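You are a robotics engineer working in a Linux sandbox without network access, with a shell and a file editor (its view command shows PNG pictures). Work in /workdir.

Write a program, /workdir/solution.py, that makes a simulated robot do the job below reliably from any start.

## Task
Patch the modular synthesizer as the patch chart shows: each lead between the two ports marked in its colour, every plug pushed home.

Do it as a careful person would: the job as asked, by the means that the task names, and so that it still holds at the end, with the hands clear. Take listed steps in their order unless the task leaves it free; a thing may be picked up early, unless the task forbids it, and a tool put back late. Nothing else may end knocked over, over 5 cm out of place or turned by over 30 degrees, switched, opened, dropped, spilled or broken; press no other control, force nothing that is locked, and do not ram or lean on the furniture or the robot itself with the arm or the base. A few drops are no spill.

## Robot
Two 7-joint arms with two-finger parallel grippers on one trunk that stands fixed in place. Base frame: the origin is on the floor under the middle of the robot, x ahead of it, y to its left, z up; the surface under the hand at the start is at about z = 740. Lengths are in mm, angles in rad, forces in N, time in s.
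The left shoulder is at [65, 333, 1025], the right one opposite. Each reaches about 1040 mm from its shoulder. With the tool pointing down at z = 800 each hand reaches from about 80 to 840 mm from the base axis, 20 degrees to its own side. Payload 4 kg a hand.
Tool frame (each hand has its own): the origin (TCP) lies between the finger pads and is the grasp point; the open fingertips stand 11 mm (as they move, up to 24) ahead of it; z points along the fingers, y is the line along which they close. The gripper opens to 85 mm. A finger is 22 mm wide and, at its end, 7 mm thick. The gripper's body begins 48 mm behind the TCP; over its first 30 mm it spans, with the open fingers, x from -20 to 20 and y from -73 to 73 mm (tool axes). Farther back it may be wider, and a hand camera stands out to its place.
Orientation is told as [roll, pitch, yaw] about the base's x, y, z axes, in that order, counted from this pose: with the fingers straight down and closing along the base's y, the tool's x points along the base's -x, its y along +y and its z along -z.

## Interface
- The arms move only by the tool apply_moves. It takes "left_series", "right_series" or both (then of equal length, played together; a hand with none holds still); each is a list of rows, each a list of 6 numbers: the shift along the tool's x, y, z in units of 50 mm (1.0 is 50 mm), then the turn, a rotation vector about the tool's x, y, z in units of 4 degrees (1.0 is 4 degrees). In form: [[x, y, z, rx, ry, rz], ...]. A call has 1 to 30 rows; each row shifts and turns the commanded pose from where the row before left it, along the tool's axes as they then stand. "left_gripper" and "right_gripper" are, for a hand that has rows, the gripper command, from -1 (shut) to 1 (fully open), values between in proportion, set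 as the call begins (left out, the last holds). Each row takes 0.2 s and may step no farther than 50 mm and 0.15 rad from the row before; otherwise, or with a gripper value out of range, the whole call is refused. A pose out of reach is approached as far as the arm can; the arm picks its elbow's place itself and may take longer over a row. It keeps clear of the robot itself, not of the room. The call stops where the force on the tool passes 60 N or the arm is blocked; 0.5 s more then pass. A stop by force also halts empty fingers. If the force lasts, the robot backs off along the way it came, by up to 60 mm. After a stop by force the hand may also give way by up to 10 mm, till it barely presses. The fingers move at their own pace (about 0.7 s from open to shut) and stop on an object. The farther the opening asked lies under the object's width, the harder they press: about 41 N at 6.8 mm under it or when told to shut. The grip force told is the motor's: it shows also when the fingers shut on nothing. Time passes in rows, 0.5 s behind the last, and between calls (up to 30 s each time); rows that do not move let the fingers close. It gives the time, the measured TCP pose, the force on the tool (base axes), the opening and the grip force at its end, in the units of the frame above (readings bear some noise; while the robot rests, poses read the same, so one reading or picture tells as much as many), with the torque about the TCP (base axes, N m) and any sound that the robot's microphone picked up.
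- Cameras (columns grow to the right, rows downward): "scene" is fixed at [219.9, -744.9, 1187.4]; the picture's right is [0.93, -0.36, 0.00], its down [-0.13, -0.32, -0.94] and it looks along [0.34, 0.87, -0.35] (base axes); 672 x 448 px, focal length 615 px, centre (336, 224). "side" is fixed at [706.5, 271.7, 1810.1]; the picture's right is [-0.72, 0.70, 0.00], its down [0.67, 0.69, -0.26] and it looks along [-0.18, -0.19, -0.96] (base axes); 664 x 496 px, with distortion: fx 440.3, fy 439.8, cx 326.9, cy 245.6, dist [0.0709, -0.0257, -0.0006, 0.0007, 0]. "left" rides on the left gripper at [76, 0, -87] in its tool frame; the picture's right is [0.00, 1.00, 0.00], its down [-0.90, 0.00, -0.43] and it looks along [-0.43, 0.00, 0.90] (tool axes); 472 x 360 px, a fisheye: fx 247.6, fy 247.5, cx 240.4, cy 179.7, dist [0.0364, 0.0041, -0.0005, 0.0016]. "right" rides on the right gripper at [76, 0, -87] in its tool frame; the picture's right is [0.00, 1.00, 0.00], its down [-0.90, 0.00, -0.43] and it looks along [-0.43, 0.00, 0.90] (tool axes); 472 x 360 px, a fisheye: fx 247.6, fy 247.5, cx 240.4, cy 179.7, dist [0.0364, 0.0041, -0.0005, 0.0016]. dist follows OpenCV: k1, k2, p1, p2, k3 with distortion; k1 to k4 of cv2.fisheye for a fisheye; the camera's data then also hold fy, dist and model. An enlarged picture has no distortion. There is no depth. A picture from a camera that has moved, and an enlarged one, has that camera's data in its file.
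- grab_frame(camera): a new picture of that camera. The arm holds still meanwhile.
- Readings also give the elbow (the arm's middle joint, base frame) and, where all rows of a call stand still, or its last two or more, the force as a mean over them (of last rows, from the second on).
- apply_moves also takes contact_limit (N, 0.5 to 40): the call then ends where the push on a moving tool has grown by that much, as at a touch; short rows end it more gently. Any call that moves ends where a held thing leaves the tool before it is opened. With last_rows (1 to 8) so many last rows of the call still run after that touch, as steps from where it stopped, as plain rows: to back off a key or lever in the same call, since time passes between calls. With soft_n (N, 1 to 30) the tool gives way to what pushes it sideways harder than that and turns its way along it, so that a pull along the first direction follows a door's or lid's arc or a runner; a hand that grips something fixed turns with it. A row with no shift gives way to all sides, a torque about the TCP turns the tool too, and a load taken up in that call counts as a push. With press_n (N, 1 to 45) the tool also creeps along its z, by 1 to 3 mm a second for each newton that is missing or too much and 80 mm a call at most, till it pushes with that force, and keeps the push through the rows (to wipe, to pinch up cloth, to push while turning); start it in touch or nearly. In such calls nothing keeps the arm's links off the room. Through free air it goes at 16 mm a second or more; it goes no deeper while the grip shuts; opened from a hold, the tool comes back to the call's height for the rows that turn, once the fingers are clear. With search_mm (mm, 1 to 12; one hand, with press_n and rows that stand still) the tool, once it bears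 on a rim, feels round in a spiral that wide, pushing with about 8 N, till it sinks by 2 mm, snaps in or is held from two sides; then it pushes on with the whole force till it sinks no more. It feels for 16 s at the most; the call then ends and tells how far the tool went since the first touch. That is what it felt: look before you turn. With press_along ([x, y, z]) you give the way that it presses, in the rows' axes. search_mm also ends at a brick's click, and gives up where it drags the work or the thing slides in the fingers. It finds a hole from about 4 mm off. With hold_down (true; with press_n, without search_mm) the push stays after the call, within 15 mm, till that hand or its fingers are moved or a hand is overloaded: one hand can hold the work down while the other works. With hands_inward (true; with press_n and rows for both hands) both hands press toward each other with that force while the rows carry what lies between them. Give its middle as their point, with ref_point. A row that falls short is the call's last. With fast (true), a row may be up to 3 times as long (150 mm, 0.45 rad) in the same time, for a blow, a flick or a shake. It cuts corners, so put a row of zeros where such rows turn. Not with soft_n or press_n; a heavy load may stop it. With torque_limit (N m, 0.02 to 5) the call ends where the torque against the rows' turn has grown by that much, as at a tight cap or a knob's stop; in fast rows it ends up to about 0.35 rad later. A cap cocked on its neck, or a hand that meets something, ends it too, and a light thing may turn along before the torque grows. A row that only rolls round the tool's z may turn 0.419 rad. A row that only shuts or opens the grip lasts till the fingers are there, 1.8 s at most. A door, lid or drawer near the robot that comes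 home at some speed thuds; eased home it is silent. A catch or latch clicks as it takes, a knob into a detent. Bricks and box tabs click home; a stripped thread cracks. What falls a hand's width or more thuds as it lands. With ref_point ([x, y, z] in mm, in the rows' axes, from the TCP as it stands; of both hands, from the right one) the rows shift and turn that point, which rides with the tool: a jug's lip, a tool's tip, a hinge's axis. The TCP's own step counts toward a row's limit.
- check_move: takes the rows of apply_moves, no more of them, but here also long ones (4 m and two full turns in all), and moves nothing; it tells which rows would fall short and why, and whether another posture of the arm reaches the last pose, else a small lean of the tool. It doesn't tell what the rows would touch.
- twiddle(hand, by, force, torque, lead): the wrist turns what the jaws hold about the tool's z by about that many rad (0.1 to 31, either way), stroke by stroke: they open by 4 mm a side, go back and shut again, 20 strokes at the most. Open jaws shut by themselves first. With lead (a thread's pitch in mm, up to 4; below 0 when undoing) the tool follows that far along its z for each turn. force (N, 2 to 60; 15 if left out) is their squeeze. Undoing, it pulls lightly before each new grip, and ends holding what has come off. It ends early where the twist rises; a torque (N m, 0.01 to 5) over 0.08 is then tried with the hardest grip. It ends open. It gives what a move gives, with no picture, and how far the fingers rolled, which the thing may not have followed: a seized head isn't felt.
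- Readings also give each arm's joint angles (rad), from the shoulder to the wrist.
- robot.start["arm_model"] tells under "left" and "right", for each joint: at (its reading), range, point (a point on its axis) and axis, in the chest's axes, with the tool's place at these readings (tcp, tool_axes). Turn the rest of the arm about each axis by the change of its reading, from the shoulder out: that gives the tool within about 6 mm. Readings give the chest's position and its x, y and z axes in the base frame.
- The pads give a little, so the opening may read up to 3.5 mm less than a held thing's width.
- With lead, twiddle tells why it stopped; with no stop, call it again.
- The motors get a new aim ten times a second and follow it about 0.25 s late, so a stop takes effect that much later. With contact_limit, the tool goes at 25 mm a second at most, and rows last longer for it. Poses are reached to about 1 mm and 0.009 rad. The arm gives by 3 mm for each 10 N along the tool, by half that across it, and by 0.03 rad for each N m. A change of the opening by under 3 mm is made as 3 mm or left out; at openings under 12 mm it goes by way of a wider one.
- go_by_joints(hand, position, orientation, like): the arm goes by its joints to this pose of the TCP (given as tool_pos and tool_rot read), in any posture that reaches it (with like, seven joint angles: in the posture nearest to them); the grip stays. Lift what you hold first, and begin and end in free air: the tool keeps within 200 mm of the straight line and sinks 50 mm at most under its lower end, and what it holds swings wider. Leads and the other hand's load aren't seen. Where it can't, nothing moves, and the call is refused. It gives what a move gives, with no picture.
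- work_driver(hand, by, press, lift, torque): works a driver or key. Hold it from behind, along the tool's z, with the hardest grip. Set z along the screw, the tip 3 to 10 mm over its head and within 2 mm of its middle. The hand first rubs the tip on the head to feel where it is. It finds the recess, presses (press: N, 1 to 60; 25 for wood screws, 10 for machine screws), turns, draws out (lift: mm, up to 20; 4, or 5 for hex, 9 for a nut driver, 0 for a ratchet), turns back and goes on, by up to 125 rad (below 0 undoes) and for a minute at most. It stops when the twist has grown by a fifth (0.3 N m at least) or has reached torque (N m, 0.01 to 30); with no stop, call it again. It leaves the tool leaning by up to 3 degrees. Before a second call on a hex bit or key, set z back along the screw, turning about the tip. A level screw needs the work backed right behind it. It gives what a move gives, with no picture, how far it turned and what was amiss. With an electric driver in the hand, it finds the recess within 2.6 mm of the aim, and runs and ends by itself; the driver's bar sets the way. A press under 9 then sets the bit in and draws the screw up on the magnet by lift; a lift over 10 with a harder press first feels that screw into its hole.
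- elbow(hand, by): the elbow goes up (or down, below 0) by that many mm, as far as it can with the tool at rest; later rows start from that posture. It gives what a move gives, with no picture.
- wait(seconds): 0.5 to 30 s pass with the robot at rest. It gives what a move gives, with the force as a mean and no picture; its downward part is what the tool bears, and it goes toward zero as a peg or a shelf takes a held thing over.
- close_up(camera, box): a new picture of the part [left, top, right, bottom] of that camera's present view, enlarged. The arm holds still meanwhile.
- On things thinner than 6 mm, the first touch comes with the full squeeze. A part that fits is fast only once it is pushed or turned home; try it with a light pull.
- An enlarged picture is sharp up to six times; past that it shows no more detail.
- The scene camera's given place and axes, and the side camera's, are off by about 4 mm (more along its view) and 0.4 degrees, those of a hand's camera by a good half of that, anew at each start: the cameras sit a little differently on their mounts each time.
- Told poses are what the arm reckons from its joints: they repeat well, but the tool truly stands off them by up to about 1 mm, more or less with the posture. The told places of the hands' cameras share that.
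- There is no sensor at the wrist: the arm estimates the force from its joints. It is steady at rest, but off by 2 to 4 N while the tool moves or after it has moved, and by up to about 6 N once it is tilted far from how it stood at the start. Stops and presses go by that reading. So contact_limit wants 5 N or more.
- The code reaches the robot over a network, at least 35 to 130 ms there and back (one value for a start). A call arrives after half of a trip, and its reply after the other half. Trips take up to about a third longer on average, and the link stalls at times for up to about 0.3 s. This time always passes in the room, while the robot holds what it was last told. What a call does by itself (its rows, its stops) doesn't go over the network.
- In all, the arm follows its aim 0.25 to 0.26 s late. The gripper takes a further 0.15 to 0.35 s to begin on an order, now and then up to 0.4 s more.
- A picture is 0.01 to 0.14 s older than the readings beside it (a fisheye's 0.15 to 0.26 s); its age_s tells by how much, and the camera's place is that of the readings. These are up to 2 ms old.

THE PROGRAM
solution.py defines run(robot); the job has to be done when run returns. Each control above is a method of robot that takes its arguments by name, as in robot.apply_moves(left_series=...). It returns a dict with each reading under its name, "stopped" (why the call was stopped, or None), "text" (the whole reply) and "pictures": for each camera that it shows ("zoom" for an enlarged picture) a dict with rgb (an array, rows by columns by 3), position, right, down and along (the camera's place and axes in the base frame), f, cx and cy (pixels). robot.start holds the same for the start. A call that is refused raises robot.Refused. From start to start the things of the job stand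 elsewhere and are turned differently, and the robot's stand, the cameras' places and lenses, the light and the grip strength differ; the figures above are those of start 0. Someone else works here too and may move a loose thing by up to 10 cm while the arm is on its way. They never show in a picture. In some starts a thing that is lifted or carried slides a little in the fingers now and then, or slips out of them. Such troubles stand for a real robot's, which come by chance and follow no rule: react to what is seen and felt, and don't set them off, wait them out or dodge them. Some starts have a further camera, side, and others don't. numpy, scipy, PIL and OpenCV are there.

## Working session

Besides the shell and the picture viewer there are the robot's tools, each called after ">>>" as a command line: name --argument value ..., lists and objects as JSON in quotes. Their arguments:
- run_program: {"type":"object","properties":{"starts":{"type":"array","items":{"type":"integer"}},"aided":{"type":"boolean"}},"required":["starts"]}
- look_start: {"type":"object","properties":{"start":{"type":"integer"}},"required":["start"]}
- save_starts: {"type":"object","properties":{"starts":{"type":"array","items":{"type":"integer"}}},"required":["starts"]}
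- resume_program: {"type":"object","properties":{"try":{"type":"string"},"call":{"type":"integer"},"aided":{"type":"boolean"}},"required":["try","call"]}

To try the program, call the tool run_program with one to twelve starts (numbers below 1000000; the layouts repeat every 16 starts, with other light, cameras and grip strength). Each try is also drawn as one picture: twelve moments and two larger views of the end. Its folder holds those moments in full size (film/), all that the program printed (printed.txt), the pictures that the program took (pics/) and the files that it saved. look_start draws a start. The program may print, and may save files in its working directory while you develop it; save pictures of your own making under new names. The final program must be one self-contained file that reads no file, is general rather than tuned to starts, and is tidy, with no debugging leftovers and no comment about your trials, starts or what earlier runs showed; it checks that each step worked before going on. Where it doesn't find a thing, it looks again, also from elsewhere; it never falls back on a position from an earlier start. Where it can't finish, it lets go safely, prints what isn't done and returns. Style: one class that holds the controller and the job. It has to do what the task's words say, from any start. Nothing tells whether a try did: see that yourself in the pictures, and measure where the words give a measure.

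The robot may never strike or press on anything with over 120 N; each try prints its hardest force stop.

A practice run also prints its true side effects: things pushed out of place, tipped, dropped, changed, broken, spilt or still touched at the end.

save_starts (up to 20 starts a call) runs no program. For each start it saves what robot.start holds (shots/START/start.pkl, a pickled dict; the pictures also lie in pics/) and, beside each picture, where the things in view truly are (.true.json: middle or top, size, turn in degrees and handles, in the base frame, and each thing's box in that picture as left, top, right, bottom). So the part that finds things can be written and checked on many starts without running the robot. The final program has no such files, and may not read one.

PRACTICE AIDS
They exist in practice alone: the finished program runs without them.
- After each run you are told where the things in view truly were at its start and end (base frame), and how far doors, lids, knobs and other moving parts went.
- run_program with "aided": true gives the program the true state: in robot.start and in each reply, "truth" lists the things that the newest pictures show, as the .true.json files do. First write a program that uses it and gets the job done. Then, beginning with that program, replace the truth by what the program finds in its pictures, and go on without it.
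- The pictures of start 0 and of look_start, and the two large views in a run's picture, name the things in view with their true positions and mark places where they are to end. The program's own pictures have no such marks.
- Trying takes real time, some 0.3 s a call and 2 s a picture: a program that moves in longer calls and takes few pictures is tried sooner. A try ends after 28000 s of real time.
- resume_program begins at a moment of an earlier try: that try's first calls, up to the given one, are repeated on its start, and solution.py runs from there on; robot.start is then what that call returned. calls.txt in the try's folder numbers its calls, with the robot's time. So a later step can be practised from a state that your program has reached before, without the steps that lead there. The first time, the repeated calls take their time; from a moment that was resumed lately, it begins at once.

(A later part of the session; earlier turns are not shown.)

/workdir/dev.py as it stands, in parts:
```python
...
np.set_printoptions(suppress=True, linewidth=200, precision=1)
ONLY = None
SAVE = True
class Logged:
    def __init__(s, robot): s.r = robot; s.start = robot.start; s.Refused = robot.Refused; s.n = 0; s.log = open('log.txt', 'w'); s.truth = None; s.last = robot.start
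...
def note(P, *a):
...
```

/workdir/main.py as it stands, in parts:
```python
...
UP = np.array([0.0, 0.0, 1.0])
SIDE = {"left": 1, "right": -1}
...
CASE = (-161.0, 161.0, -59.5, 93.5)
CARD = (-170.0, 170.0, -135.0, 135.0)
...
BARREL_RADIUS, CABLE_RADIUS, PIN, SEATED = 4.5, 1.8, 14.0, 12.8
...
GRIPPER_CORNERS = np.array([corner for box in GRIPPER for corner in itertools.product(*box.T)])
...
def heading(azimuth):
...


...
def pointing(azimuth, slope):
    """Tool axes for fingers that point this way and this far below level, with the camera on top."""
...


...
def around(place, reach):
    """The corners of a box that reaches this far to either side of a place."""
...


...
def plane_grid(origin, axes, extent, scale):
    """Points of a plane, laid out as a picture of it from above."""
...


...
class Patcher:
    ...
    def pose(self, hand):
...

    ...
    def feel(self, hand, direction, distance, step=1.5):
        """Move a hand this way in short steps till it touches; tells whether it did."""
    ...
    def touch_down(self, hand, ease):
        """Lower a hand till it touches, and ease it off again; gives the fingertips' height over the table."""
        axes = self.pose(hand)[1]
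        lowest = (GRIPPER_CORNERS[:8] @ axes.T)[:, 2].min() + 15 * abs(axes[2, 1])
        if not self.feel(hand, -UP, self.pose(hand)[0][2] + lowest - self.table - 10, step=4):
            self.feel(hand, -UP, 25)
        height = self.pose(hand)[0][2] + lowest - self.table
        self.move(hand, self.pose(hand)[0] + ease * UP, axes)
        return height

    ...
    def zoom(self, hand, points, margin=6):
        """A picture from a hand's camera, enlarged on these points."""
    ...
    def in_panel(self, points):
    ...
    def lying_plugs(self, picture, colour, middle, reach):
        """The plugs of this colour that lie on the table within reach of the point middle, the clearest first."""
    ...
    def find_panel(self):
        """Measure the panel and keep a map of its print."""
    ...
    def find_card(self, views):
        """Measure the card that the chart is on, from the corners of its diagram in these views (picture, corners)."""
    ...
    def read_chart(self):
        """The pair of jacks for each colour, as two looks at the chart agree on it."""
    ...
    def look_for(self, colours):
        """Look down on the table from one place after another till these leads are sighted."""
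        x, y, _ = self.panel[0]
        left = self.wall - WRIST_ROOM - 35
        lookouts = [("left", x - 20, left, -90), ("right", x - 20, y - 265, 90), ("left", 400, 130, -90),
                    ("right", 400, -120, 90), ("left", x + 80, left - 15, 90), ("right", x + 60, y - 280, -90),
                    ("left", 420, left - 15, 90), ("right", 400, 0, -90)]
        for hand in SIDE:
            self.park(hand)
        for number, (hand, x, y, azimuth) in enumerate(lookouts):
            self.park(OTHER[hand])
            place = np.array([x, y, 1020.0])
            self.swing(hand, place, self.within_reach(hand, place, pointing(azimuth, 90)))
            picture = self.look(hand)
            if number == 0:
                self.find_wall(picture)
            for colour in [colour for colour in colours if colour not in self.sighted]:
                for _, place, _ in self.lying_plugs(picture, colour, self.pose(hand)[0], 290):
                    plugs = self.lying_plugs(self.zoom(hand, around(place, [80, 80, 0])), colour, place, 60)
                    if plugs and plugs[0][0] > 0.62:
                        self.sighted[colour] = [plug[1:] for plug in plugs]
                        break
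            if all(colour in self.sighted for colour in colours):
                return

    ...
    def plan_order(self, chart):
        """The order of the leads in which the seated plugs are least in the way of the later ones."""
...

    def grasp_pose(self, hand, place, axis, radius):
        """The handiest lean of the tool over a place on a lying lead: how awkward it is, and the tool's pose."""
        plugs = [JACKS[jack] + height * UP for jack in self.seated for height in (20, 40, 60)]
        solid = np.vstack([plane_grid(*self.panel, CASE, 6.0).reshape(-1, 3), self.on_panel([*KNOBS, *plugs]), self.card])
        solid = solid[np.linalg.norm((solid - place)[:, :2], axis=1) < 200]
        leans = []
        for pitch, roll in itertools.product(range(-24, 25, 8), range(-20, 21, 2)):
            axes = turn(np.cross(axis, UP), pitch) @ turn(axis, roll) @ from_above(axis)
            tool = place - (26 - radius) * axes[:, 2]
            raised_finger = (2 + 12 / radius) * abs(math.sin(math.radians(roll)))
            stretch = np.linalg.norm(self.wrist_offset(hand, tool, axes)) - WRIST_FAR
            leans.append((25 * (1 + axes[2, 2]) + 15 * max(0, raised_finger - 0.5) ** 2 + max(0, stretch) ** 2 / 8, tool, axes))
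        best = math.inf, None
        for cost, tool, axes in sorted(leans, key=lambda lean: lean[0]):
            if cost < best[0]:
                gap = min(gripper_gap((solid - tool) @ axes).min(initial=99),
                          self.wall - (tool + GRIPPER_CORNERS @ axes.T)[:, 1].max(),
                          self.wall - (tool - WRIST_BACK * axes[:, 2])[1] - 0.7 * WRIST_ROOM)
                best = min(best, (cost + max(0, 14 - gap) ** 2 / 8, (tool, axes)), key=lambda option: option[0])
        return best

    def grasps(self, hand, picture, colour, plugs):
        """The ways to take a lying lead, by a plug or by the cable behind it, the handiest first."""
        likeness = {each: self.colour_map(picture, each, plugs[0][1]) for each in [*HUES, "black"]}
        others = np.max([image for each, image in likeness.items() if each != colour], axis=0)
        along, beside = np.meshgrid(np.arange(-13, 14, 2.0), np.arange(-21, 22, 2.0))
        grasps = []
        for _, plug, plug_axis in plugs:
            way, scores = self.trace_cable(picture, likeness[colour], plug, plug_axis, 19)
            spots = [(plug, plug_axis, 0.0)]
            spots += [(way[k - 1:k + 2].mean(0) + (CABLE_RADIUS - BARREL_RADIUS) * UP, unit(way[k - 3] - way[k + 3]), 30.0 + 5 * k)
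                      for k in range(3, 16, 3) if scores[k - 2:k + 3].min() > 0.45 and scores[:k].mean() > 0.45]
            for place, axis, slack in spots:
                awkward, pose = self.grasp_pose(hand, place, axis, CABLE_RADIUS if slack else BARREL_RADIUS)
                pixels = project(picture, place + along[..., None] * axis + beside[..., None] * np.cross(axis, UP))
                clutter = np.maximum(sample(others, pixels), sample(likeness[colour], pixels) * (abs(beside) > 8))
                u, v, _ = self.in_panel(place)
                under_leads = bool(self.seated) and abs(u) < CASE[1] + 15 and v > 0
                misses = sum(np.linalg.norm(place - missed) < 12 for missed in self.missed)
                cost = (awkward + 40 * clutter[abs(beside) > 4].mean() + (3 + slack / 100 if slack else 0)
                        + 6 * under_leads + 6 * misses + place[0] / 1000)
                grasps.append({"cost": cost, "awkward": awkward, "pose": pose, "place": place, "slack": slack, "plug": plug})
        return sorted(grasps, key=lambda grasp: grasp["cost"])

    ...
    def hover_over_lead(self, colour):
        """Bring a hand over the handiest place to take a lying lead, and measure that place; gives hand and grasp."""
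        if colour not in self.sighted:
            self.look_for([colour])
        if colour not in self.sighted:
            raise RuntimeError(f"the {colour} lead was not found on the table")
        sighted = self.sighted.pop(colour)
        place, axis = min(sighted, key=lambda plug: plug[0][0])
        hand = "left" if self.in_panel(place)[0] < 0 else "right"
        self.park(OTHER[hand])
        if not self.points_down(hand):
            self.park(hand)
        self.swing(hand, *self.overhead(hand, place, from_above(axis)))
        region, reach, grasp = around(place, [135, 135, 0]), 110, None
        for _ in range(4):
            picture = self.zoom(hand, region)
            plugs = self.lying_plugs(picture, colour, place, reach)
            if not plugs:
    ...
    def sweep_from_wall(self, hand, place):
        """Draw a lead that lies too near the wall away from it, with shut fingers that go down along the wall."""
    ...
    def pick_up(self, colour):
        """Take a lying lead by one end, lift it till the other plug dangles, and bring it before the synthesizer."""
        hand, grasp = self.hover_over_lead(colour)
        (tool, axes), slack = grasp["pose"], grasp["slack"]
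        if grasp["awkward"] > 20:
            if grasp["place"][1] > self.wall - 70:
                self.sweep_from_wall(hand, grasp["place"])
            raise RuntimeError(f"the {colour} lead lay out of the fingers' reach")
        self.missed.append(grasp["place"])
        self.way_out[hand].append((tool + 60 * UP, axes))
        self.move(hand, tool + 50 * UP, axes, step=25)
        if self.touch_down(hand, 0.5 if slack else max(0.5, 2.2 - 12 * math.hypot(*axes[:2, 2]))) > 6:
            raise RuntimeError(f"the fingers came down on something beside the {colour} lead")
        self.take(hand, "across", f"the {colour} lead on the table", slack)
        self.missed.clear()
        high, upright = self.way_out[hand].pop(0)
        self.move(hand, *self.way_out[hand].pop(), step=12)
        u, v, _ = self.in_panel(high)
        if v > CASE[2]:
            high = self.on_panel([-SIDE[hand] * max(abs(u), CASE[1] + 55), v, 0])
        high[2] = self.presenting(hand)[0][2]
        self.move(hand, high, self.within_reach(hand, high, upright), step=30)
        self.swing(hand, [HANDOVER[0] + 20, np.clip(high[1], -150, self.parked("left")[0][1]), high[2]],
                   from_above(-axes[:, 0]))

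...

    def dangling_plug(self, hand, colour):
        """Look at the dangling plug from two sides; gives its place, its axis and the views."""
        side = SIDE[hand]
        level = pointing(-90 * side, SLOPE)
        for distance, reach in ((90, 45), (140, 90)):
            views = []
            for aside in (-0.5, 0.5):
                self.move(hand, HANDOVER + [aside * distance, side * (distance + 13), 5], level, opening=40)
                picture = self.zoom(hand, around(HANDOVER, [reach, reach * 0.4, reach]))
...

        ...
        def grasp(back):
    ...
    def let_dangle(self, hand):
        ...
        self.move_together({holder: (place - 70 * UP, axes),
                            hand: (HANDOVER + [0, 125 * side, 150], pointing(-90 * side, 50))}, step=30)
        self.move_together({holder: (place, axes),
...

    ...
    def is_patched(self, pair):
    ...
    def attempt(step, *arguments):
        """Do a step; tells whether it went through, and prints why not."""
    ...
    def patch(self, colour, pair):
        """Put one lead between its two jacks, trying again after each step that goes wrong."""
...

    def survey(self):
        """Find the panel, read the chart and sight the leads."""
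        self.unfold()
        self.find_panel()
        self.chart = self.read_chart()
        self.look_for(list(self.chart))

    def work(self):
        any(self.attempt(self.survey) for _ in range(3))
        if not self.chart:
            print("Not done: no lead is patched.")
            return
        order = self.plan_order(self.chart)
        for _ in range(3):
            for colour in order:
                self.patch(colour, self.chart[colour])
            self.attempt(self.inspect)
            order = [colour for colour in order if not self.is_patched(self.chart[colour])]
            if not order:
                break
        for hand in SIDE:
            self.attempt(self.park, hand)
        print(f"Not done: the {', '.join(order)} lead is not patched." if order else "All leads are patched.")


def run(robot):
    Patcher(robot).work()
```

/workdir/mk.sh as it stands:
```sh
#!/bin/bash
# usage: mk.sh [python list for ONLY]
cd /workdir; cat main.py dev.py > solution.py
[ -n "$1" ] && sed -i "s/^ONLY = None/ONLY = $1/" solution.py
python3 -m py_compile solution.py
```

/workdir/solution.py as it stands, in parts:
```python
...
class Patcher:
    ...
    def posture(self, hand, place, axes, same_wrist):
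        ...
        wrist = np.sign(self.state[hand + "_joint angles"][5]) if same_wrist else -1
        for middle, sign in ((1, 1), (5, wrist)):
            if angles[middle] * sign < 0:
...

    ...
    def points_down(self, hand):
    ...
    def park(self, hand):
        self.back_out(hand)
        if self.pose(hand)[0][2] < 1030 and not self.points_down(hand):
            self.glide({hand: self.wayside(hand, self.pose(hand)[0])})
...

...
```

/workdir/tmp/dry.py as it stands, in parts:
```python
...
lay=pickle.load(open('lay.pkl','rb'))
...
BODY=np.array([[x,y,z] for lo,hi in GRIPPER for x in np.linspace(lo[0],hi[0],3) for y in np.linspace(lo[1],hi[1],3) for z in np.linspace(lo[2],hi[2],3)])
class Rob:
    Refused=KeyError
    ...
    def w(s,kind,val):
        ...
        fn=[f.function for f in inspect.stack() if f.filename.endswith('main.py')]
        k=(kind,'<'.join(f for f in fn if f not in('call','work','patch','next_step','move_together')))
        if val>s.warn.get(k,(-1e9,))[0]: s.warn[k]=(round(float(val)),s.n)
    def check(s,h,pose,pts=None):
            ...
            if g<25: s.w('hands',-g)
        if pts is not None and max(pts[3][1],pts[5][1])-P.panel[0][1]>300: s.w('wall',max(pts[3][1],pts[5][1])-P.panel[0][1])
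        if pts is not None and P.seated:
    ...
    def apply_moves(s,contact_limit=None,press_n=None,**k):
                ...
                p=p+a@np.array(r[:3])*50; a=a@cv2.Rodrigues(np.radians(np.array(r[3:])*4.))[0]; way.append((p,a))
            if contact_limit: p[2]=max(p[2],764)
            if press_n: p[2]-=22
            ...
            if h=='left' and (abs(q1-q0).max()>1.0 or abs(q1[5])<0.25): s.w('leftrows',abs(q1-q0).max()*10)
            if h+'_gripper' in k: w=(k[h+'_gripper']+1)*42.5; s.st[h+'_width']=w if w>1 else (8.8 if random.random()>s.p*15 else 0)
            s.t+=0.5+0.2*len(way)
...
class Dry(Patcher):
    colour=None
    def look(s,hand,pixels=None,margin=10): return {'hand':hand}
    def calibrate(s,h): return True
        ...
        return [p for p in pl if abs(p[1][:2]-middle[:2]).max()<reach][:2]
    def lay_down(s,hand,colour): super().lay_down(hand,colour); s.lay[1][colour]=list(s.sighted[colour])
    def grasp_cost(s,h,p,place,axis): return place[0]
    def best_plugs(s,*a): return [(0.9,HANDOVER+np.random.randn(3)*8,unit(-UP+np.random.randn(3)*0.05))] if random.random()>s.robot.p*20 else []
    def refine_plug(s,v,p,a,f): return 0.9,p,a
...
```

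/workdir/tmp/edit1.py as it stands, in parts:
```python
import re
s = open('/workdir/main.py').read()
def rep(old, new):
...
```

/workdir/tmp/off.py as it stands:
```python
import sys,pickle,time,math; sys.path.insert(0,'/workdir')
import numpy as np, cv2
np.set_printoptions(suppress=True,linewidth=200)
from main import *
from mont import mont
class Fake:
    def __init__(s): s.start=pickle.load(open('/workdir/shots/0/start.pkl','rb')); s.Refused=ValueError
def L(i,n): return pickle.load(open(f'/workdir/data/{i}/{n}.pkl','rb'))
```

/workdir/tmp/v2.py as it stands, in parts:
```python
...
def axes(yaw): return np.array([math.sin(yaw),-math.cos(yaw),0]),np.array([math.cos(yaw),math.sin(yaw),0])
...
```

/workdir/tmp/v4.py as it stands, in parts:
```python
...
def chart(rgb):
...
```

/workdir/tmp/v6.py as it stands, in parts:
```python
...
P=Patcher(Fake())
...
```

```bash
cd /workdir && cat > tmp/ed.py <<'EOF'
s = open('/workdir/main.py').read()
def rep(old, new):
    global s
    assert s.count(old) == 1, (s.count(old), old)
    s = s.replace(old, new)
def between(start, end, new):
    global s
    assert s.count(start) == 1, (s.count(start), start)
    i = s.index(start); j = s.index(end, i)
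    s = s[:i] + new + s[j:]
def save():
    open('/workdir/main.py', 'w').write(s)
EOF
cat > tmp/edit2.py <<'EOF'
exec(open('/workdir/tmp/ed.py').read())
rep('''        lowest = (GRIPPER_CORNERS[:8] @ axes.T)[:, 2].min() + 15 * abs(axes[2, 1])
        if not self.feel(hand, -UP, self.pose(hand)[0][2] + lowest - self.table - 10, step=4):
            self.feel(hand, -UP, 25)
        height = self.pose(hand)[0][2] + lowest - self.table
''', '''        lowest = self.table + abs(axes[2]) @ [11, self.state[hand + "_width"] / 2 + 7, 24]
        if not self.feel(hand, -UP, self.pose(hand)[0][2] - lowest - 10, step=4):
            self.feel(hand, -UP, 25)
        height = self.pose(hand)[0][2] - lowest
''')
rep('''                for _, place, _ in self.lying_plugs(picture, colour, self.pose(hand)[0], 290):
                    plugs = self.lying_plugs(self.zoom(hand, around(place, [80, 80, 0])), colour, place, 60)
                    if plugs and plugs[0][0] > 0.62:
                        self.sighted[colour] = [plug[1:] for plug in plugs]
                        break
''', '''                for _, place, _ in self.lying_plugs(picture, colour, self.pose(hand)[0], 290):
                    if all(np.linalg.norm(place - known) > 20 for known, _ in self.sighted.get(colour, [])):
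                        for score, *plug in self.lying_plugs(self.zoom(hand, around(place, [80, 80, 0])), colour, place, 60):
                            if score > 0.62:
                                self.sighted.setdefault(colour, []).append(plug)
''')
rep('''    def grasp_pose(self, hand, place, axis, radius):
''', '''    def nearer_hand(self, place):
        return "left" if self.in_panel(place)[0] < 0 else "right"

    def shunned(self, place):
        """How much a place on the table is to be avoided: under the patched leads, where a grasp failed, or far off."""
        u, v, _ = self.in_panel(place)
        under_leads = bool(self.seated) and abs(u) < CASE[1] + 15 and v > 0
        return 6 * under_leads + 6 * sum(np.linalg.norm(place - missed) < 12 for missed in self.missed) + place[0] / 1000

    def grasp_pose(self, hand, place, axis, radius):
''')
rep('''                u, v, _ = self.in_panel(place)
                under_leads = bool(self.seated) and abs(u) < CASE[1] + 15 and v > 0
                misses = sum(np.linalg.norm(place - missed) < 12 for missed in self.missed)
                cost = (awkward + 40 * clutter[abs(beside) > 4].mean() + (3 + slack / 100 if slack else 0)
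                        + 6 * under_leads + 6 * misses + place[0] / 1000)
''', '''                cost = awkward + self.shunned(place) + 40 * clutter[abs(beside) > 4].mean() + (3 + slack / 100) * (slack > 0)
''')
rep('''        sighted = self.sighted.pop(colour)
        place, axis = min(sighted, key=lambda plug: plug[0][0])
        hand = "left" if self.in_panel(place)[0] < 0 else "right"
''', '''        place, axis = min(self.sighted.pop(colour), key=lambda plug: self.shunned(plug[0])
                          + min(10, self.grasp_pose(self.nearer_hand(plug[0]), *plug, BARREL_RADIUS)[0]))
        hand = self.nearer_hand(place)
''')
rep('''        if grasp["awkward"] > 20:
            if grasp["place"][1] > self.wall - 70:
                self.sweep_from_wall(hand, grasp["place"])
            raise RuntimeError(f"the {colour} lead lay out of the fingers' reach")
        self.missed.append(grasp["place"])
''', '''        self.missed.append(grasp["place"])
        if grasp["awkward"] > 20:
            if grasp["place"][1] > self.wall - 70:
                self.sweep_from_wall(hand, grasp["place"])
            raise RuntimeError(f"the {colour} lead lay out of the fingers' reach")
''')
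rep("HANDOVER + [0, 125 * side, 150], pointing", "HANDOVER + [0, (125 - slack / 3) * side, 150], pointing")
between('    def survey(self):', 'def run(robot):', '''    def survey(self):
        """Find the panel, read the chart and sight the leads."""
        self.find_panel()
        self.chart = self.read_chart()
        self.look_for(list(self.chart))

    def work(self):
        self.attempt(self.unfold)
        any(self.attempt(self.survey) for _ in range(3))
        if not self.chart:
            print("Not done: no lead is patched.")
            return
        order = undone = self.plan_order(self.chart)
        for _ in range(3):
            for colour in undone:
                self.patch(colour, self.chart[colour])
            self.attempt(self.inspect)
            undone = [colour for colour in order if not self.is_patched(self.chart[colour])]
            if not undone:
                break
        for hand in SIDE:
            self.attempt(self.park, hand)
        print(f"Not done, these leads are not patched: {', '.join(undone)}." if undone else "All leads are patched.")


''')
save()
EOF
python3 tmp/edit2.py && python3 -m py_compile main.py && python3 - <<'E'
import re
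s=open('/workdir/dev.py').read()
s=s.replace('''    def dangling_plug(''','''    def grasps(s, hand, picture, colour, plugs):
        t = _time.time(); r = super().grasps(hand, picture, colour, plugs)
        note(s, 'grasps', f'{_time.time() - t:.1f}s', *[f"c{g['cost']:.1f} a{g['awkward']:.1f} s{g['slack']:.0f} {g['place'][:2]} lean{np.degrees(g['pose'][1][2, :2]).round()};" for g in r[:4]]); return r
    def touch_down(s, hand, ease):
        r = super().touch_down(hand, ease); note(s, 'touch', round(r, 1)); return r
    def find_wall(s, picture):
        super().find_wall(picture); note(s, 'wall', s.wall, s.wall - s.panel[0][1], 'card', s.card.min(0), s.card.max(0))
    def dangling_plug(''',1)
open('/workdir/dev.py','w').write(s)
s=open('/workdir/tmp/dry.py').read()
s=s.replace('''    def grasp_cost(s,h,p,place,axis): return place[0]
''','''    def find_card(s,v): s.card=s.panel[0]+[270,-40,92]+1.22*plane_grid(np.zeros(3),np.eye(3),CARD,6.).reshape(-1,3)@np.column_stack([heading(-90),pointing(0,-60)[:,2],UP]).T
    def find_wall(s,p): s.wall=s.panel[0][1]+395
    def grasps(s,hand,pic,colour,plugs):
        G=[]
        for _,plug,axis in plugs:
            for slack in (0,45,75,105):
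                place=plug-slack*axis; a,pose=s.grasp_pose(hand,place,axis,CABLE_RADIUS if slack else BARREL_RADIUS)
                G.append({'cost':a+s.shunned(place)+(3+slack/100)*(slack>0)+s.bias.setdefault((colour,slack),random.random()*BIAS),'awkward':a,'pose':pose,'place':place,'slack':slack,'plug':plug})
        G.sort(key=lambda g:g['cost']); s.cable=G[0]['slack']; return G
    def take(s,hand,hold,what,slack=0.0):
        s.robot.thick=3.3 if slack else 8.8; super().take(hand,hold,what,slack)
''')
s=s.replace("(8.8 if random","(getattr(s,'thick',8.8) if random").replace("    colour=None\n","    colour=None; bias={}\n").replace("class Rob:","import os; BIAS=float(os.environ.get('BIAS',0))\nclass Rob:")
s=s.replace("s.lay[1][colour]=list(s.sighted[colour])","s.lay[1][colour]=[(0.9,*p) for p in s.sighted[colour]]")
s=s.replace("if contact_limit: p[2]=max(p[2],764)","if contact_limit: p[2]=max(p[2],764); p[1]=min(p[1],s.P.wall-19)")
s=s.replace("max(pts[3][1],pts[5][1])-P.panel[0][1]>300: s.w('wall',max(pts[3][1],pts[5][1])-P.panel[0][1])","max(pts[3][1]+70,pts[5][1]+70,body[:,1].max())-P.wall>-10: s.w('wall',max(pts[3][1]+70,pts[5][1]+70,body[:,1].max())-P.wall)")
s=s.replace("'call','work','patch','next_step','move_together'","'call','work','patch','next_step','move_together','attempt','<genexpr>'")
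open('/workdir/tmp/dry.py','w').write(s)
E
cd tmp && time python3 dry.py 0 0 1 2 3 4 5 6 7 8 9 10 11 12 13 14 15
```

```text
L0 calls 448 t 1068 seated 14 troubles 1 hold {'left': None, 'right': None}
L1 calls 439 t 1015 seated 14 troubles 1 hold {'left': None, 'right': None}
L2 calls 442 t 1032 seated 14 troubles 1 hold {'left': None, 'right': None}
L3 calls 441 t 1044 seated 14 troubles 1 hold {'left': None, 'right': None}
L4 calls 441 t 1024 seated 14 troubles 1 hold {'left': None, 'right': None}
L5 calls 440 t 1022 seated 14 troubles 1 hold {'left': None, 'right': None}
L6 calls 441 t 1021 seated 14 troubles 1 hold {'left': None, 'right': None}
L7 calls 447 t 1066 seated 14 troubles 1 hold {'left': None, 'right': None}
L8 calls 447 t 1064 seated 14 troubles 1 hold {'left': None, 'right': None}
L9 calls 453 t 1030 seated 14 troubles 1 hold {'left': None, 'right': None}
L10 calls 452 t 1047 seated 14 troubles 1 hold {'left': None, 'right': None}
L11 calls 448 t 1075 seated 14 troubles 1 hold {'left': None, 'right': None}
L12 calls 440 t 1024 seated 14 troubles 1 hold {'left': None, 'right': None}
L13 calls 446 t 1028 seated 14 troubles 1 hold {'left': None, 'right': None}
L14 calls 435 t 1018 seated 14 troubles 1 hold {'left': None, 'right': None}
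L15 calls 445 t 1062 seated 14 troubles 1 hold {'left': None, 'right': None}
('dev', 'swing<unfold') [(365, 15), (365, 14), (365, 13)]
('leftrows', 'feel<touch_down<pick_up') [(32, 10)]
('leftrows', 'move<pick_up') [(32, 10), (10, 11), (10, 7)]
('plugs', 'swing<glide<line_up<plug_in') [(13, 15), (13, 14), (13, 13)]
('plugs', 'swing<glide<plug_in') [(13, 15), (13, 14), (13, 13)]
real	0m42.220s
user	1m18.429s
sys	0m0.607s
```

```bash
cd /workdir/tmp && BIAS=10 python3 dry.py 0 0 2 4 6 9 10 11 13; BIAS=5 python3 dry.py 0.01 0 1 2 3 4 5 6 7 8 9 10 11 | cut -c1-200 | tail -80
```

```text
L0 calls 448 t 1068 seated 14 troubles 1 hold {'left': None, 'right': None}
L2 calls 442 t 1029 seated 14 troubles 1 hold {'left': None, 'right': None}
L4 calls 441 t 1021 seated 14 troubles 1 hold {'left': None, 'right': None}
L6 calls 441 t 1018 seated 14 troubles 1 hold {'left': None, 'right': None}
L9 calls 453 t 1028 seated 14 troubles 1 hold {'left': None, 'right': None}
L10 calls 452 t 1043 seated 14 troubles 1 hold {'left': None, 'right': None}
L11 calls 448 t 1074 seated 14 troubles 1 hold {'left': None, 'right': None}
L13 calls 446 t 1024 seated 14 troubles 1 hold {'left': None, 'right': None}
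('dev', 'swing<unfold') [(365, 13), (365, 11), (365, 10)]
('leftrows', 'feel<touch_down<pick_up') [(32, 6)]
('leftrows', 'move<hover_over_lead<pick_up') [(32, 13), (32, 10)]
('leftrows', 'move<pick_up') [(32, 13), (32, 10), (32, 6)]
('plugs', 'swing<glide<line_up<plug_in') [(13, 13), (13, 11), (13, 10)]
('plugs', 'swing<glide<plug_in') [(13, 13), (13, 11), (13, 10)]
L0 calls 758 t 1783 seated 14 troubles 19 hold {'left': None, 'right': None}
L1 calls 586 t 1325 seated 14 troubles 9 hold {'left': None, 'right': None}
L2 calls 652 t 1471 seated 14 troubles 15 hold {'left': None, 'right': None}
L3 calls 700 t 1582 seated 14 troubles 15 hold {'left': None, 'right': None}
L4 calls 885 t 2053 seated 14 troubles 22 hold {'left': None, 'right': None}
L5 calls 561 t 1323 seated 14 troubles 9 hold {'left': None, 'right': None}
L6 calls 852 t 1924 seated 14 troubles 26 hold {'left': None, 'right': None}
L7 calls 791 t 1895 seated 14 troubles 17 hold {'left': None, 'right': None}
L8 calls 585 t 1331 seated 14 troubles 12 hold {'left': None, 'right': None}
L9 calls 743 t 1638 seated 14 troubles 17 hold {'left': None, 'right': None}
L10 calls 534 t 1235 seated 14 troubles 8 hold {'left': None, 'right': None}
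L11 calls 590 t 1406 seated 14 troubles 12 hold {'left': None, 'right': None}
('dev', 'swing<unfold') [(365, 11), (365, 10), (365, 9)]
('hands', 'swing<glide<lay_down') [(-18, 3), (-18, 2)]
('leftrows', 'feel<touch_down<pick_up') [(32, 10)]
('leftrows', 'let_dangle') [(10, 9), (10, 6), (10, 4)]
('leftrows', 'move<back_out') [(32, 4)]
('leftrows', 'move<hover_over_lead<pick_up') [(32, 4)]
('leftrows', 'move<pick_up') [(32, 10), (10, 11), (10, 7)]
('limit j1', 'swing<glide<present<take_dangling') [(8, 7)]
('limit j4', 'swing<glide<park<look_for<hover_over_lead<pick_up') [(-3, 7)]
('plugs', 'swing<glide<let_dangle') [(13, 9), (13, 4), (13, 3)]
('plugs', 'swing<glide<line_up<plug_in') [(13, 11), (13, 10), (13, 9)]
('plugs', 'swing<glide<line_up<unplug') [(13, 1), (7, 7), (7, 4)]
('plugs', 'swing<glide<park<take_dangling') [(13, 4)]
('plugs', 'swing<glide<plug_in') [(13, 11), (13, 10), (13, 9)]
('plugs', 'swing<glide<present<take_dangling') [(13, 6), (13, 3), (13, 1)]
('unreach', 'swing<glide<park<look_for<hover_over_lead<pick_up') [(24, 4), (24, 2)]
('wall', 'swing<glide<park<take_dangling') [(1, 8), (-3, 2), (-5, 3)]
```

```bash
cd /workdir/tmp && cat > t6.py <<'E'
from dry import *
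np.set_printoptions(precision=2)
class D(Dry):
    def touch_down(s,h,e):
        print(s.colour,h,s.pose(h)[0].round(),np.degrees(s.pose(h)[1][2,:2]).round(),np.array(s.state[h+'_joint angles']),end=' -> '); r=super().touch_down(h,e); print(np.array(s.state[h+'_joint angles'])); return r
for i in (10,6,11):
    R=Rob(0); P=D(R); R.P=P; P.lay=(lay[i][0],dict(lay[i][1])); P.work()
E
python3 t6.py
```

```text
red left [506. 317. 816.] [0. 0.] [ 0.49  0.71  0.7   1.84  2.53 -0.82  2.74] -> [ 0.45  0.8   0.64  1.87  2.43 -0.72  2.82]
yellow right [527. -59. 816.] [-0. -0.] [ 0.87  0.84  0.61  1.49  2.6  -0.98  1.5 ] -> [ 0.85  0.92  0.58  1.52  2.55 -0.89  1.55]
blue left [605. 311. 816.] [0. 0.] [ 0.37  0.85  0.6   1.47  2.61 -0.99  1.97] -> [ 0.35  0.93  0.57  1.49  2.55 -0.9   2.01]
purple right [ 738. -167.  816.] [-0. -0.] [ 0.36  1.19  0.5   0.6   2.68 -1.41  1.08] -> [ 0.37  1.24  0.49  0.65  2.66 -1.32  1.09]
orange left [700. 316. 816.] [ 0. -0.] [ 0.24  1.03  0.53  1.01  2.66 -1.21  2.02] -> [ 0.23  1.09  0.51  1.04  2.63 -1.12  2.04]
green right [ 654. -144.  816.] [-0.  0.] [ 0.54  0.99  0.54  1.11  2.65 -1.16  1.63] -> [ 0.54  1.06  0.52  1.14  2.62 -1.07  1.66]
black left [774. 342. 816.] [-0.  0.] [ 0.1   1.28 -2.67 -0.42 -0.46 -1.49  1.71] -> [ 0.08  1.31  0.49  0.48  2.66 -1.41  1.77]
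All leads are patched.
red left [502. 209. 816.] [ 0. -0.] [ 0.71  0.72  0.69  1.8   2.54 -0.84  1.8 ] -> [ 0.67  0.81  0.64  1.83  2.45 -0.74  1.88]
yellow right [ 561. -105.  816.] [-0. -0.] [ 0.75  0.86  0.6   1.45  2.61 -1.    1.29] -> [ 0.74  0.93  0.57  1.48  2.56 -0.9   1.33]
blue left [615. 338. 816.] [0. 0.] [ 0.31  0.87  0.59  1.42  2.61 -1.01  2.09] -> [ 0.29  0.94  0.57  1.45  2.56 -0.92  2.13]
purple right [ 757. -149.  816.] [ 0. -2.] [ 0.35  1.25  0.5   0.47  2.66 -1.45  1.88] -> [ 0.36  1.29  0.49  0.53  2.65 -1.35  1.9 ]
orange left [771. 305. 819.] [-0.  0.] [ 0.13  1.25  0.5   0.43  2.67 -1.5   1.59] -> [ 0.14  1.3   0.49  0.51  2.66 -1.39  1.61]
green right [519. -16. 816.] [-0. -0.] [ 0.92  0.87  0.59  1.42  2.61 -1.01  1.24] -> [ 0.91  0.94  0.56  1.45  2.56 -0.92  1.28]
black left [764. 325. 816.] [0. 0.] [ 0.12  1.22  0.5   0.53  2.67 -1.45  1.69] -> [ 0.13  1.27  0.49  0.59  2.66 -1.35  1.71]
All leads are patched.
red left [398. 286. 816.] [0. 0.] [ 0.74  0.58  0.85  2.19  2.42 -0.67  2.16] -> [ 0.65  0.7   0.73  2.23  2.21 -0.56  2.34]
yellow right [ 517. -126.  816.] [-0.  0.] [ 0.81  0.78  0.65  1.64  2.57 -0.91  1.8 ] -> [ 0.78  0.86  0.6   1.67  2.5  -0.81  1.85]
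blue left [553. 338. 816.] [0. 0.] [ 0.38  0.77  0.65  1.67  2.57 -0.9   2.12] -> [ 0.36  0.85  0.61  1.7   2.49 -0.8   2.17]
purple right [ 704. -111.  816.] [-0. -0.] [ 0.48  1.14  0.5   0.74  2.67 -1.34  1.72] -> [ 0.49  1.19  0.5   0.78  2.66 -1.25  1.73]
orange left [631. 351. 816.] [0. 0.] [ 0.26  0.89  0.58  1.35  2.62 -1.04  2.02] -> [ 0.25  0.97  0.55  1.38  2.58 -0.95  2.06]
green right [ 606. -124.  816.] [-0.  0.] [ 0.65  0.92  0.57  1.3   2.63 -1.07  1.65] -> [ 0.64  0.99  0.55  1.33  2.59 -0.98  1.68]
black left [847. 383. 818.] [16.  8.] [ 0.09  1.33  0.51  0.29  2.87 -1.33  1.89] -> [ 0.1   1.37  0.5   0.38  2.87 -1.21  1.89]
All leads are patched.
```

```bash
cd /workdir && cat > tmp/edit3.py <<'EOF'
exec(open('/workdir/tmp/ed.py').read())
rep("for middle, sign in ((1, 1), (5, wrist)):", "for middle, sign in ((1, 1), (3, 1), (5, wrist)):")
rep("if self.pose(hand)[0][2] < 1030 and not self.points_down(hand):", "if self.pose(hand)[0][2] < 1015 and not self.points_down(hand):")
save()
EOF
python3 tmp/edit3.py && python3 - <<'E'
s=open('/workdir/dev.py').read()
s=s.replace("ONLY = None\n","ONLY = None\nFORCE = {}\n")
s=s.replace("r = super().grasps(hand, picture, colour, plugs)\n","r = super().grasps(hand, picture, colour, plugs)\n        if colour in FORCE and not s.missed: r.sort(key=lambda g: g['cost'] + abs(g['slack'] - FORCE[colour]) / 3)\n")
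open('/workdir/dev.py','w').write(s)
E
./mk.sh && sed -i "s/^FORCE = {}/FORCE = {'red': 45, 'yellow': 105, 'blue': 75}/" solution.py
```

```text
(no output)
```

>>> run_program --starts '[70,68,76,65]' --aided true

```text
start 70: the program ran to its end; ended at 1403 s after 669 calls; force stops 0; side effects: none; picture: runs/026_start70/film.png
truly, at the start (base frame, mm): red lead middle [518.0, 298.0, 742.0]; red plug middle [501.0, 204.0, 744.0], turned 38.0 degrees; red plug middle [541.0, 205.0, 744.0], turned 146.0 degrees; yellow lead middle [555.0, -198.0, 742.0]; yellow plug middle [561.0, -102.0, 744.0], turned 142.0 degrees; yellow plug middle [600.0, -113.0, 744.0], turned 16.0 degrees; blue lead middle [646.0, 425.0, 742.0]; blue plug middle [614.0, 334.0, 744.0], turned 29.0 degrees; blue plug middle [654.0, 329.0, 744.0], turned 137.0 degrees; green lead middle [527.0, -108.0, 742.0]; green plug middle [520.0, -12.0, 744.0], turned 154.0 degrees; green plug middle [560.0, -17.0, 744.0], turned 27.0 degrees; orange lead middle [755.0, 304.0, 742.0]; orange plug middle [776.0, 226.0, 744.0], turned 25.0 degrees; orange plug middle [816.0, 229.0, 744.0], turned 159.0 degrees; purple lead middle [814.0, -223.0, 742.0]
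truly, at the end (base frame, mm): red lead middle [716.0, 198.0, 875.0]; red plug middle [681.0, 224.0, 801.0], turned -132.0 degrees; red plug middle [682.0, 176.0, 801.0], turned 103.0 degrees; yellow lead middle [690.0, 181.0, 880.0]; yellow plug middle [683.0, 128.0, 801.0], turned -77.0 degrees; yellow plug middle [648.0, 224.0, 801.0], turned 65.0 degrees; blue lead middle [694.0, 136.0, 878.0]; blue plug middle [684.0, 80.0, 801.0], turned -86.0 degrees; blue plug middle [649.0, 176.0, 801.0], turned 97.0 degrees; green lead middle [679.0, 83.0, 880.0]; green plug middle [652.0, 32.0, 801.0], turned -60.0 degrees; green plug middle [650.0, 128.0, 801.0], turned 71.0 degrees; orange lead middle [676.0, 89.0, 866.0]; orange plug middle [618.0, 79.0, 801.0], turned -148.0 degrees; orange plug middle [685.0, 32.0, 801.0], turned 117.0 degrees; purple lead middle [699.0, 45.0, 836.0]
Trouble: the lead slipped out of the right hand.
Trouble: the yellow lead is no longer where it was.
Trouble: the yellow plug does not stand home in its jack.
Trouble: the blue lead is no longer where it was.
Trouble: the blue lead is no longer where it was.
Trouble: the black plug did not go home.
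All leads are patched.
seated 14 sim 1402.6 real 2332

start 68: the program ran to its end; ended at 3251 s after 1274 calls; force stops 0; side effects: ms green a is still touched; ms green lead is still touched; picture: runs/026_start68/film.png
truly, at the start (base frame, mm): red lead middle [403.0, 320.0, 742.0]; red plug middle [429.0, 228.0, 744.0], turned 64.0 degrees; red plug middle [464.0, 247.0, 744.0], turned 172.0 degrees; yellow lead middle [516.0, -164.0, 742.0]; yellow plug middle [442.0, -103.0, 744.0], turned -167.0 degrees; yellow plug middle [473.0, -78.0, 744.0], turned 74.0 degrees; blue lead middle [583.0, 441.0, 742.0]; blue plug middle [557.0, 350.0, 744.0], turned 26.0 degrees; blue plug middle [597.0, 350.0, 744.0], turned 163.0 degrees; green lead middle [560.0, -77.0, 745.0]; green plug middle [495.0, -10.0, 744.0], turned -151.0 degrees; green plug middle [528.0, 13.0, 744.0], turned -146.0 degrees; orange lead middle [662.0, 439.0, 742.0]; orange plug middle [635.0, 349.0, 744.0], turned 15.0 degrees; orange plug middle [675.0, 346.0, 744.0], turned 156.0 degrees; purple lead middle [590.0, -212.0, 742.0]
truly, at the end (base frame, mm): red lead middle [720.0, 182.0, 876.0]; red plug middle [687.0, 210.0, 801.0], turned -133.0 degrees; red plug middle [686.0, 162.0, 801.0], turned 98.0 degrees; yellow lead middle [691.0, 168.0, 883.0]; yellow plug middle [685.0, 114.0, 800.0], turned -82.0 degrees; yellow plug middle [654.0, 211.0, 801.0], turned 75.0 degrees; blue lead middle [583.0, 441.0, 742.0]; blue plug middle [557.0, 350.0, 744.0], turned 25.0 degrees; blue plug middle [597.0, 350.0, 744.0], turned 165.0 degrees; green lead middle [170.0, 192.0, 743.0]; green plug middle [171.0, 127.0, 742.0], turned -44.0 degrees; green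 plug middle [202.0, 155.0, 748.0], turned -77.0 degrees; orange lead middle [685.0, 66.0, 861.0]; orange plug middle [619.0, 67.0, 801.0], turned -159.0 degrees; orange plug middle [684.0, 18.0, 801.0], turned -162.0 degrees; purple lead middle [697.0, 32.0, 841.0]
ay there; nothing moved.
Trouble: go_by_joints was refused: it found no way there; nothing moved.
Trouble: go_by_joints was refused: it found no way there; nothing moved.
Trouble: go_by_joints was refused: it found no way there; nothing moved.
Trouble: go_by_joints was refused: it found no way there; nothing moved.
Trouble: go_by_joints was refused: it found no way there; nothing moved.
Trouble: go_by_joints was refused: it found no way there; nothing moved.
Trouble: go_by_joints was refused: it found no way there; nothing moved.
Trouble: the blue lead is no longer where it was.
Trouble: the blue lead is no longer where it was.
Trouble: the blue lead is no longer where it was.
Trouble: the blue lead is no longer where it was.
Trouble: the blue lead is no longer where it was.
Trouble: the blue lead is no longer where it was.
Trouble: apply_moves was refused: row 11 steps farther than a row can; nothing moved.
Trouble: apply_moves was refused: row 25 steps farther than a row can; nothing moved.
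Trouble: apply_moves was refused: row 10 steps farther than a row can; nothing moved.
Trouble: the green plug does not hang still.
Trouble: the green plug did not go home.
Trouble: the green plug did not go home.
Trouble: apply_moves was refused: row 12 steps farther than a row can; nothing moved.
Trouble: apply_moves was refused: row 19 steps farther than a row can; nothing moved.
Trouble: apply_moves was refused: row 25 steps farther than a row can; nothing moved.
Trouble: the green lead is no longer where it was.
Trouble: the green lead was not found on the table.
Trouble: the green lead was not found on the table.
Trouble: the green lead was not found on the table.
Trouble: the green lead was not found on the table.
Trouble: the green lead was not found on the table.
Trouble: the blue lead is no longer where it was.
Trouble: the blue lead is no longer where it was.
Trouble: the blue lead is no longer where it was.
Trouble: the blue lead is no longer where it was.
Trouble: the blue lead is no longer where it was.
Trouble: the blue lead is no longer where it was.
Trouble: the green lead was not found on the table.
Trouble: the green lead was not found on the table.
Trouble: the green lead was not found on the table.
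Trouble: the green lead was not found on the table.
Trouble: the green lead was not found on the table.
Trouble: the fingers came down on something beside the green lead.
Not done, these leads are not patched: blue, green.
seated 10 sim 3250.5 real 5891

start 76: the program ran to its end; ended at 2374 s after 1138 calls; force stops 0; side effects: ms blue b does not stay where it was left; picture: runs/026_start76/film.png
truly, at the start (base frame, mm): red lead middle [467.0, 415.0, 742.0]; red plug middle [452.0, 321.0, 744.0], turned 39.0 degrees; red plug middle [492.0, 323.0, 744.0], turned 147.0 degrees; yellow lead middle [527.0, -167.0, 742.0]; yellow plug middle [542.0, -72.0, 744.0], turned 134.0 degrees; yellow plug middle [579.0, -87.0, 744.0], turned 6.0 degrees; blue lead middle [611.0, 434.0, 742.0]; blue plug middle [572.0, 347.0, 744.0], turned 24.0 degrees; blue plug middle [611.0, 339.0, 744.0], turned 132.0 degrees; green lead middle [700.0, -182.0, 742.0]; green plug middle [655.0, -98.0, 744.0], turned 171.0 degrees; green plug middle [693.0, -87.0, 744.0], turned 43.0 degrees; orange lead middle [710.0, 466.0, 743.0]; orange plug middle [681.0, 374.0, 744.0], turned 174.0 degrees; orange plug middle [720.0, 372.0, 744.0], turned 173.0 degrees; purple lead middle [780.0, -167.0, 742.0]
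truly, at the end (base frame, mm): red lead middle [694.0, 229.0, 873.0]; red plug middle [659.0, 252.0, 801.0], turned -119.0 degrees; red plug middle [658.0, 204.0, 801.0], turned 107.0 degrees; yellow lead middle [682.0, 200.0, 866.0]; yellow plug middle [626.0, 252.0, 801.0], turned -92.0 degrees; yellow plug middle [657.0, 156.0, 801.0], turned 90.0 degrees; blue lead middle [435.0, -129.0, 755.0]; blue plug middle [362.0, -4.0, 745.0], turned 168.0 degrees; blue plug middle [564.0, -186.0, 745.0], turned -66.0 degrees; green lead middle [668.0, 104.0, 830.0]; green plug middle [623.0, 60.0, 801.0], turned -28.0 degrees; green plug middle [624.0, 156.0, 801.0], turned 18.0 degrees; orange lead middle [662.0, 98.0, 827.0]; orange plug middle [590.0, 109.0, 801.0], turned -127.0 degrees; orange plug middle [655.0, 60.0, 801.0], turned 77.0 degrees; purple lead middle [674.0, 65.0, 808.0]
Trouble: the lead slipped out of the right hand.
Trouble: the right arm was stopped: stopped (right hand): the held thing left the tool; the commanded pose is now the measured one.
Trouble: the blue lead is no longer where it was.
Trouble: the blue lead lay out of the fingers' reach.
Trouble: the blue lead lay out of the fingers' reach.
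Trouble: go_by_joints was refused: it found no way there; nothing moved.
Trouble: the blue lead lay out of the fingers' reach.
Trouble: the blue lead lay out of the fingers' reach.
Trouble: the orange lead is no longer where it was.
Trouble: the blue lead lay out of the fingers' reach.
Trouble: the blue plug did not go home.
Trouble: the blue plug did not go home.
Trouble: go_by_joints was refused: it found no way there; nothing moved.
Trouble: the blue plug did not go home.
Trouble: the blue plug did not go home.
Trouble: go_by_joints was refused: it found no way there; nothing moved.
Trouble: the blue plug did not go home.
Trouble: the blue plug did not go home.
Trouble: go_by_joints was refused: it found no way there; nothing moved.
Trouble: the blue plug did not go home.
Trouble: the blue plug did not go home.
Trouble: go_by_joints was refused: it found no way there; nothing moved.
Trouble: the blue plug did not go home.
Trouble: the blue plug did not go home.
Trouble: go_by_joints was refused: it found no way there; nothing moved.
Trouble: apply_moves was refused: row 23 steps farther than a row can; nothing moved.
Trouble: apply_moves was refused: row 23 steps farther than a row can; nothing moved.
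Trouble: apply_moves was refused: row 23 steps farther than a row can; nothing moved.
Trouble: apply_moves was refused: row 23 steps farther than a row can; nothing moved.
Trouble: apply_moves was refused: row 23 steps farther than a row can; nothing moved.
Trouble: apply_moves was refused: row 23 steps farther than a row can; nothing moved.
Not done, these leads are not patched: blue.
seated 12 sim 2374.4 real 5467

start 65: the program ran to its end; ended at 1082 s after 562 calls; force stops 0; side effects: none; picture: runs/026_start65/film.png
truly, at the start (base frame, mm): red lead middle [453.0, 412.0, 742.0]; red plug middle [481.0, 320.0, 744.0], turned 47.0 degrees; red plug middle [515.0, 339.0, 745.0], turned -160.0 degrees; yellow lead middle [419.0, -98.0, 742.0]; yellow plug middle [454.0, -9.0, 744.0], turned 121.0 degrees; yellow plug middle [488.0, -32.0, 744.0], turned -8.0 degrees; blue lead middle [544.0, 306.0, 742.0]; blue plug middle [508.0, 215.0, 744.0], turned 61.0 degrees; blue plug middle [548.0, 213.0, 744.0], turned 141.0 degrees; green lead middle [575.0, -259.0, 742.0]; green plug middle [550.0, -166.0, 744.0], turned 158.0 degrees; green plug middle [590.0, -164.0, 744.0], turned 29.0 degrees; orange lead middle [653.0, 430.0, 742.0]; orange plug middle [640.0, 335.0, 744.0], turned 41.0 degrees; orange plug middle [680.0, 338.0, 744.0], turned 148.0 degrees; purple lead middle [760.0, -245.0, 742.0]
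truly, at the end (base frame, mm): red lead middle [725.0, 197.0, 881.0]; red plug middle [695.0, 166.0, 801.0], turned -86.0 degrees; red plug middle [701.0, 213.0, 800.0], turned 99.0 degrees; yellow lead middle [706.0, 170.0, 878.0]; yellow plug middle [688.0, 118.0, 801.0], turned -90.0 degrees; yellow plug middle [669.0, 218.0, 801.0], turned 71.0 degrees; blue lead middle [699.0, 117.0, 878.0]; blue plug middle [662.0, 170.0, 801.0], turned -141.0 degrees; blue plug middle [681.0, 71.0, 801.0], turned 81.0 degrees; green lead middle [680.0, 70.0, 877.0]; green plug middle [641.0, 28.0, 801.0], turned -37.0 degrees; green plug middle [655.0, 123.0, 801.0], turned 5.0 degrees; orange lead middle [665.0, 68.0, 883.0]; orange plug middle [674.0, 23.0, 801.0], turned -134.0 degrees; orange plug middle [616.0, 80.0, 801.0], turned 123.0 degrees; purple lead middle [689.0, 33.0, 832.0]
Trouble: the lead slipped out of the left hand.
All leads are patched.
seated 14 sim 1082.4 real 1667
```

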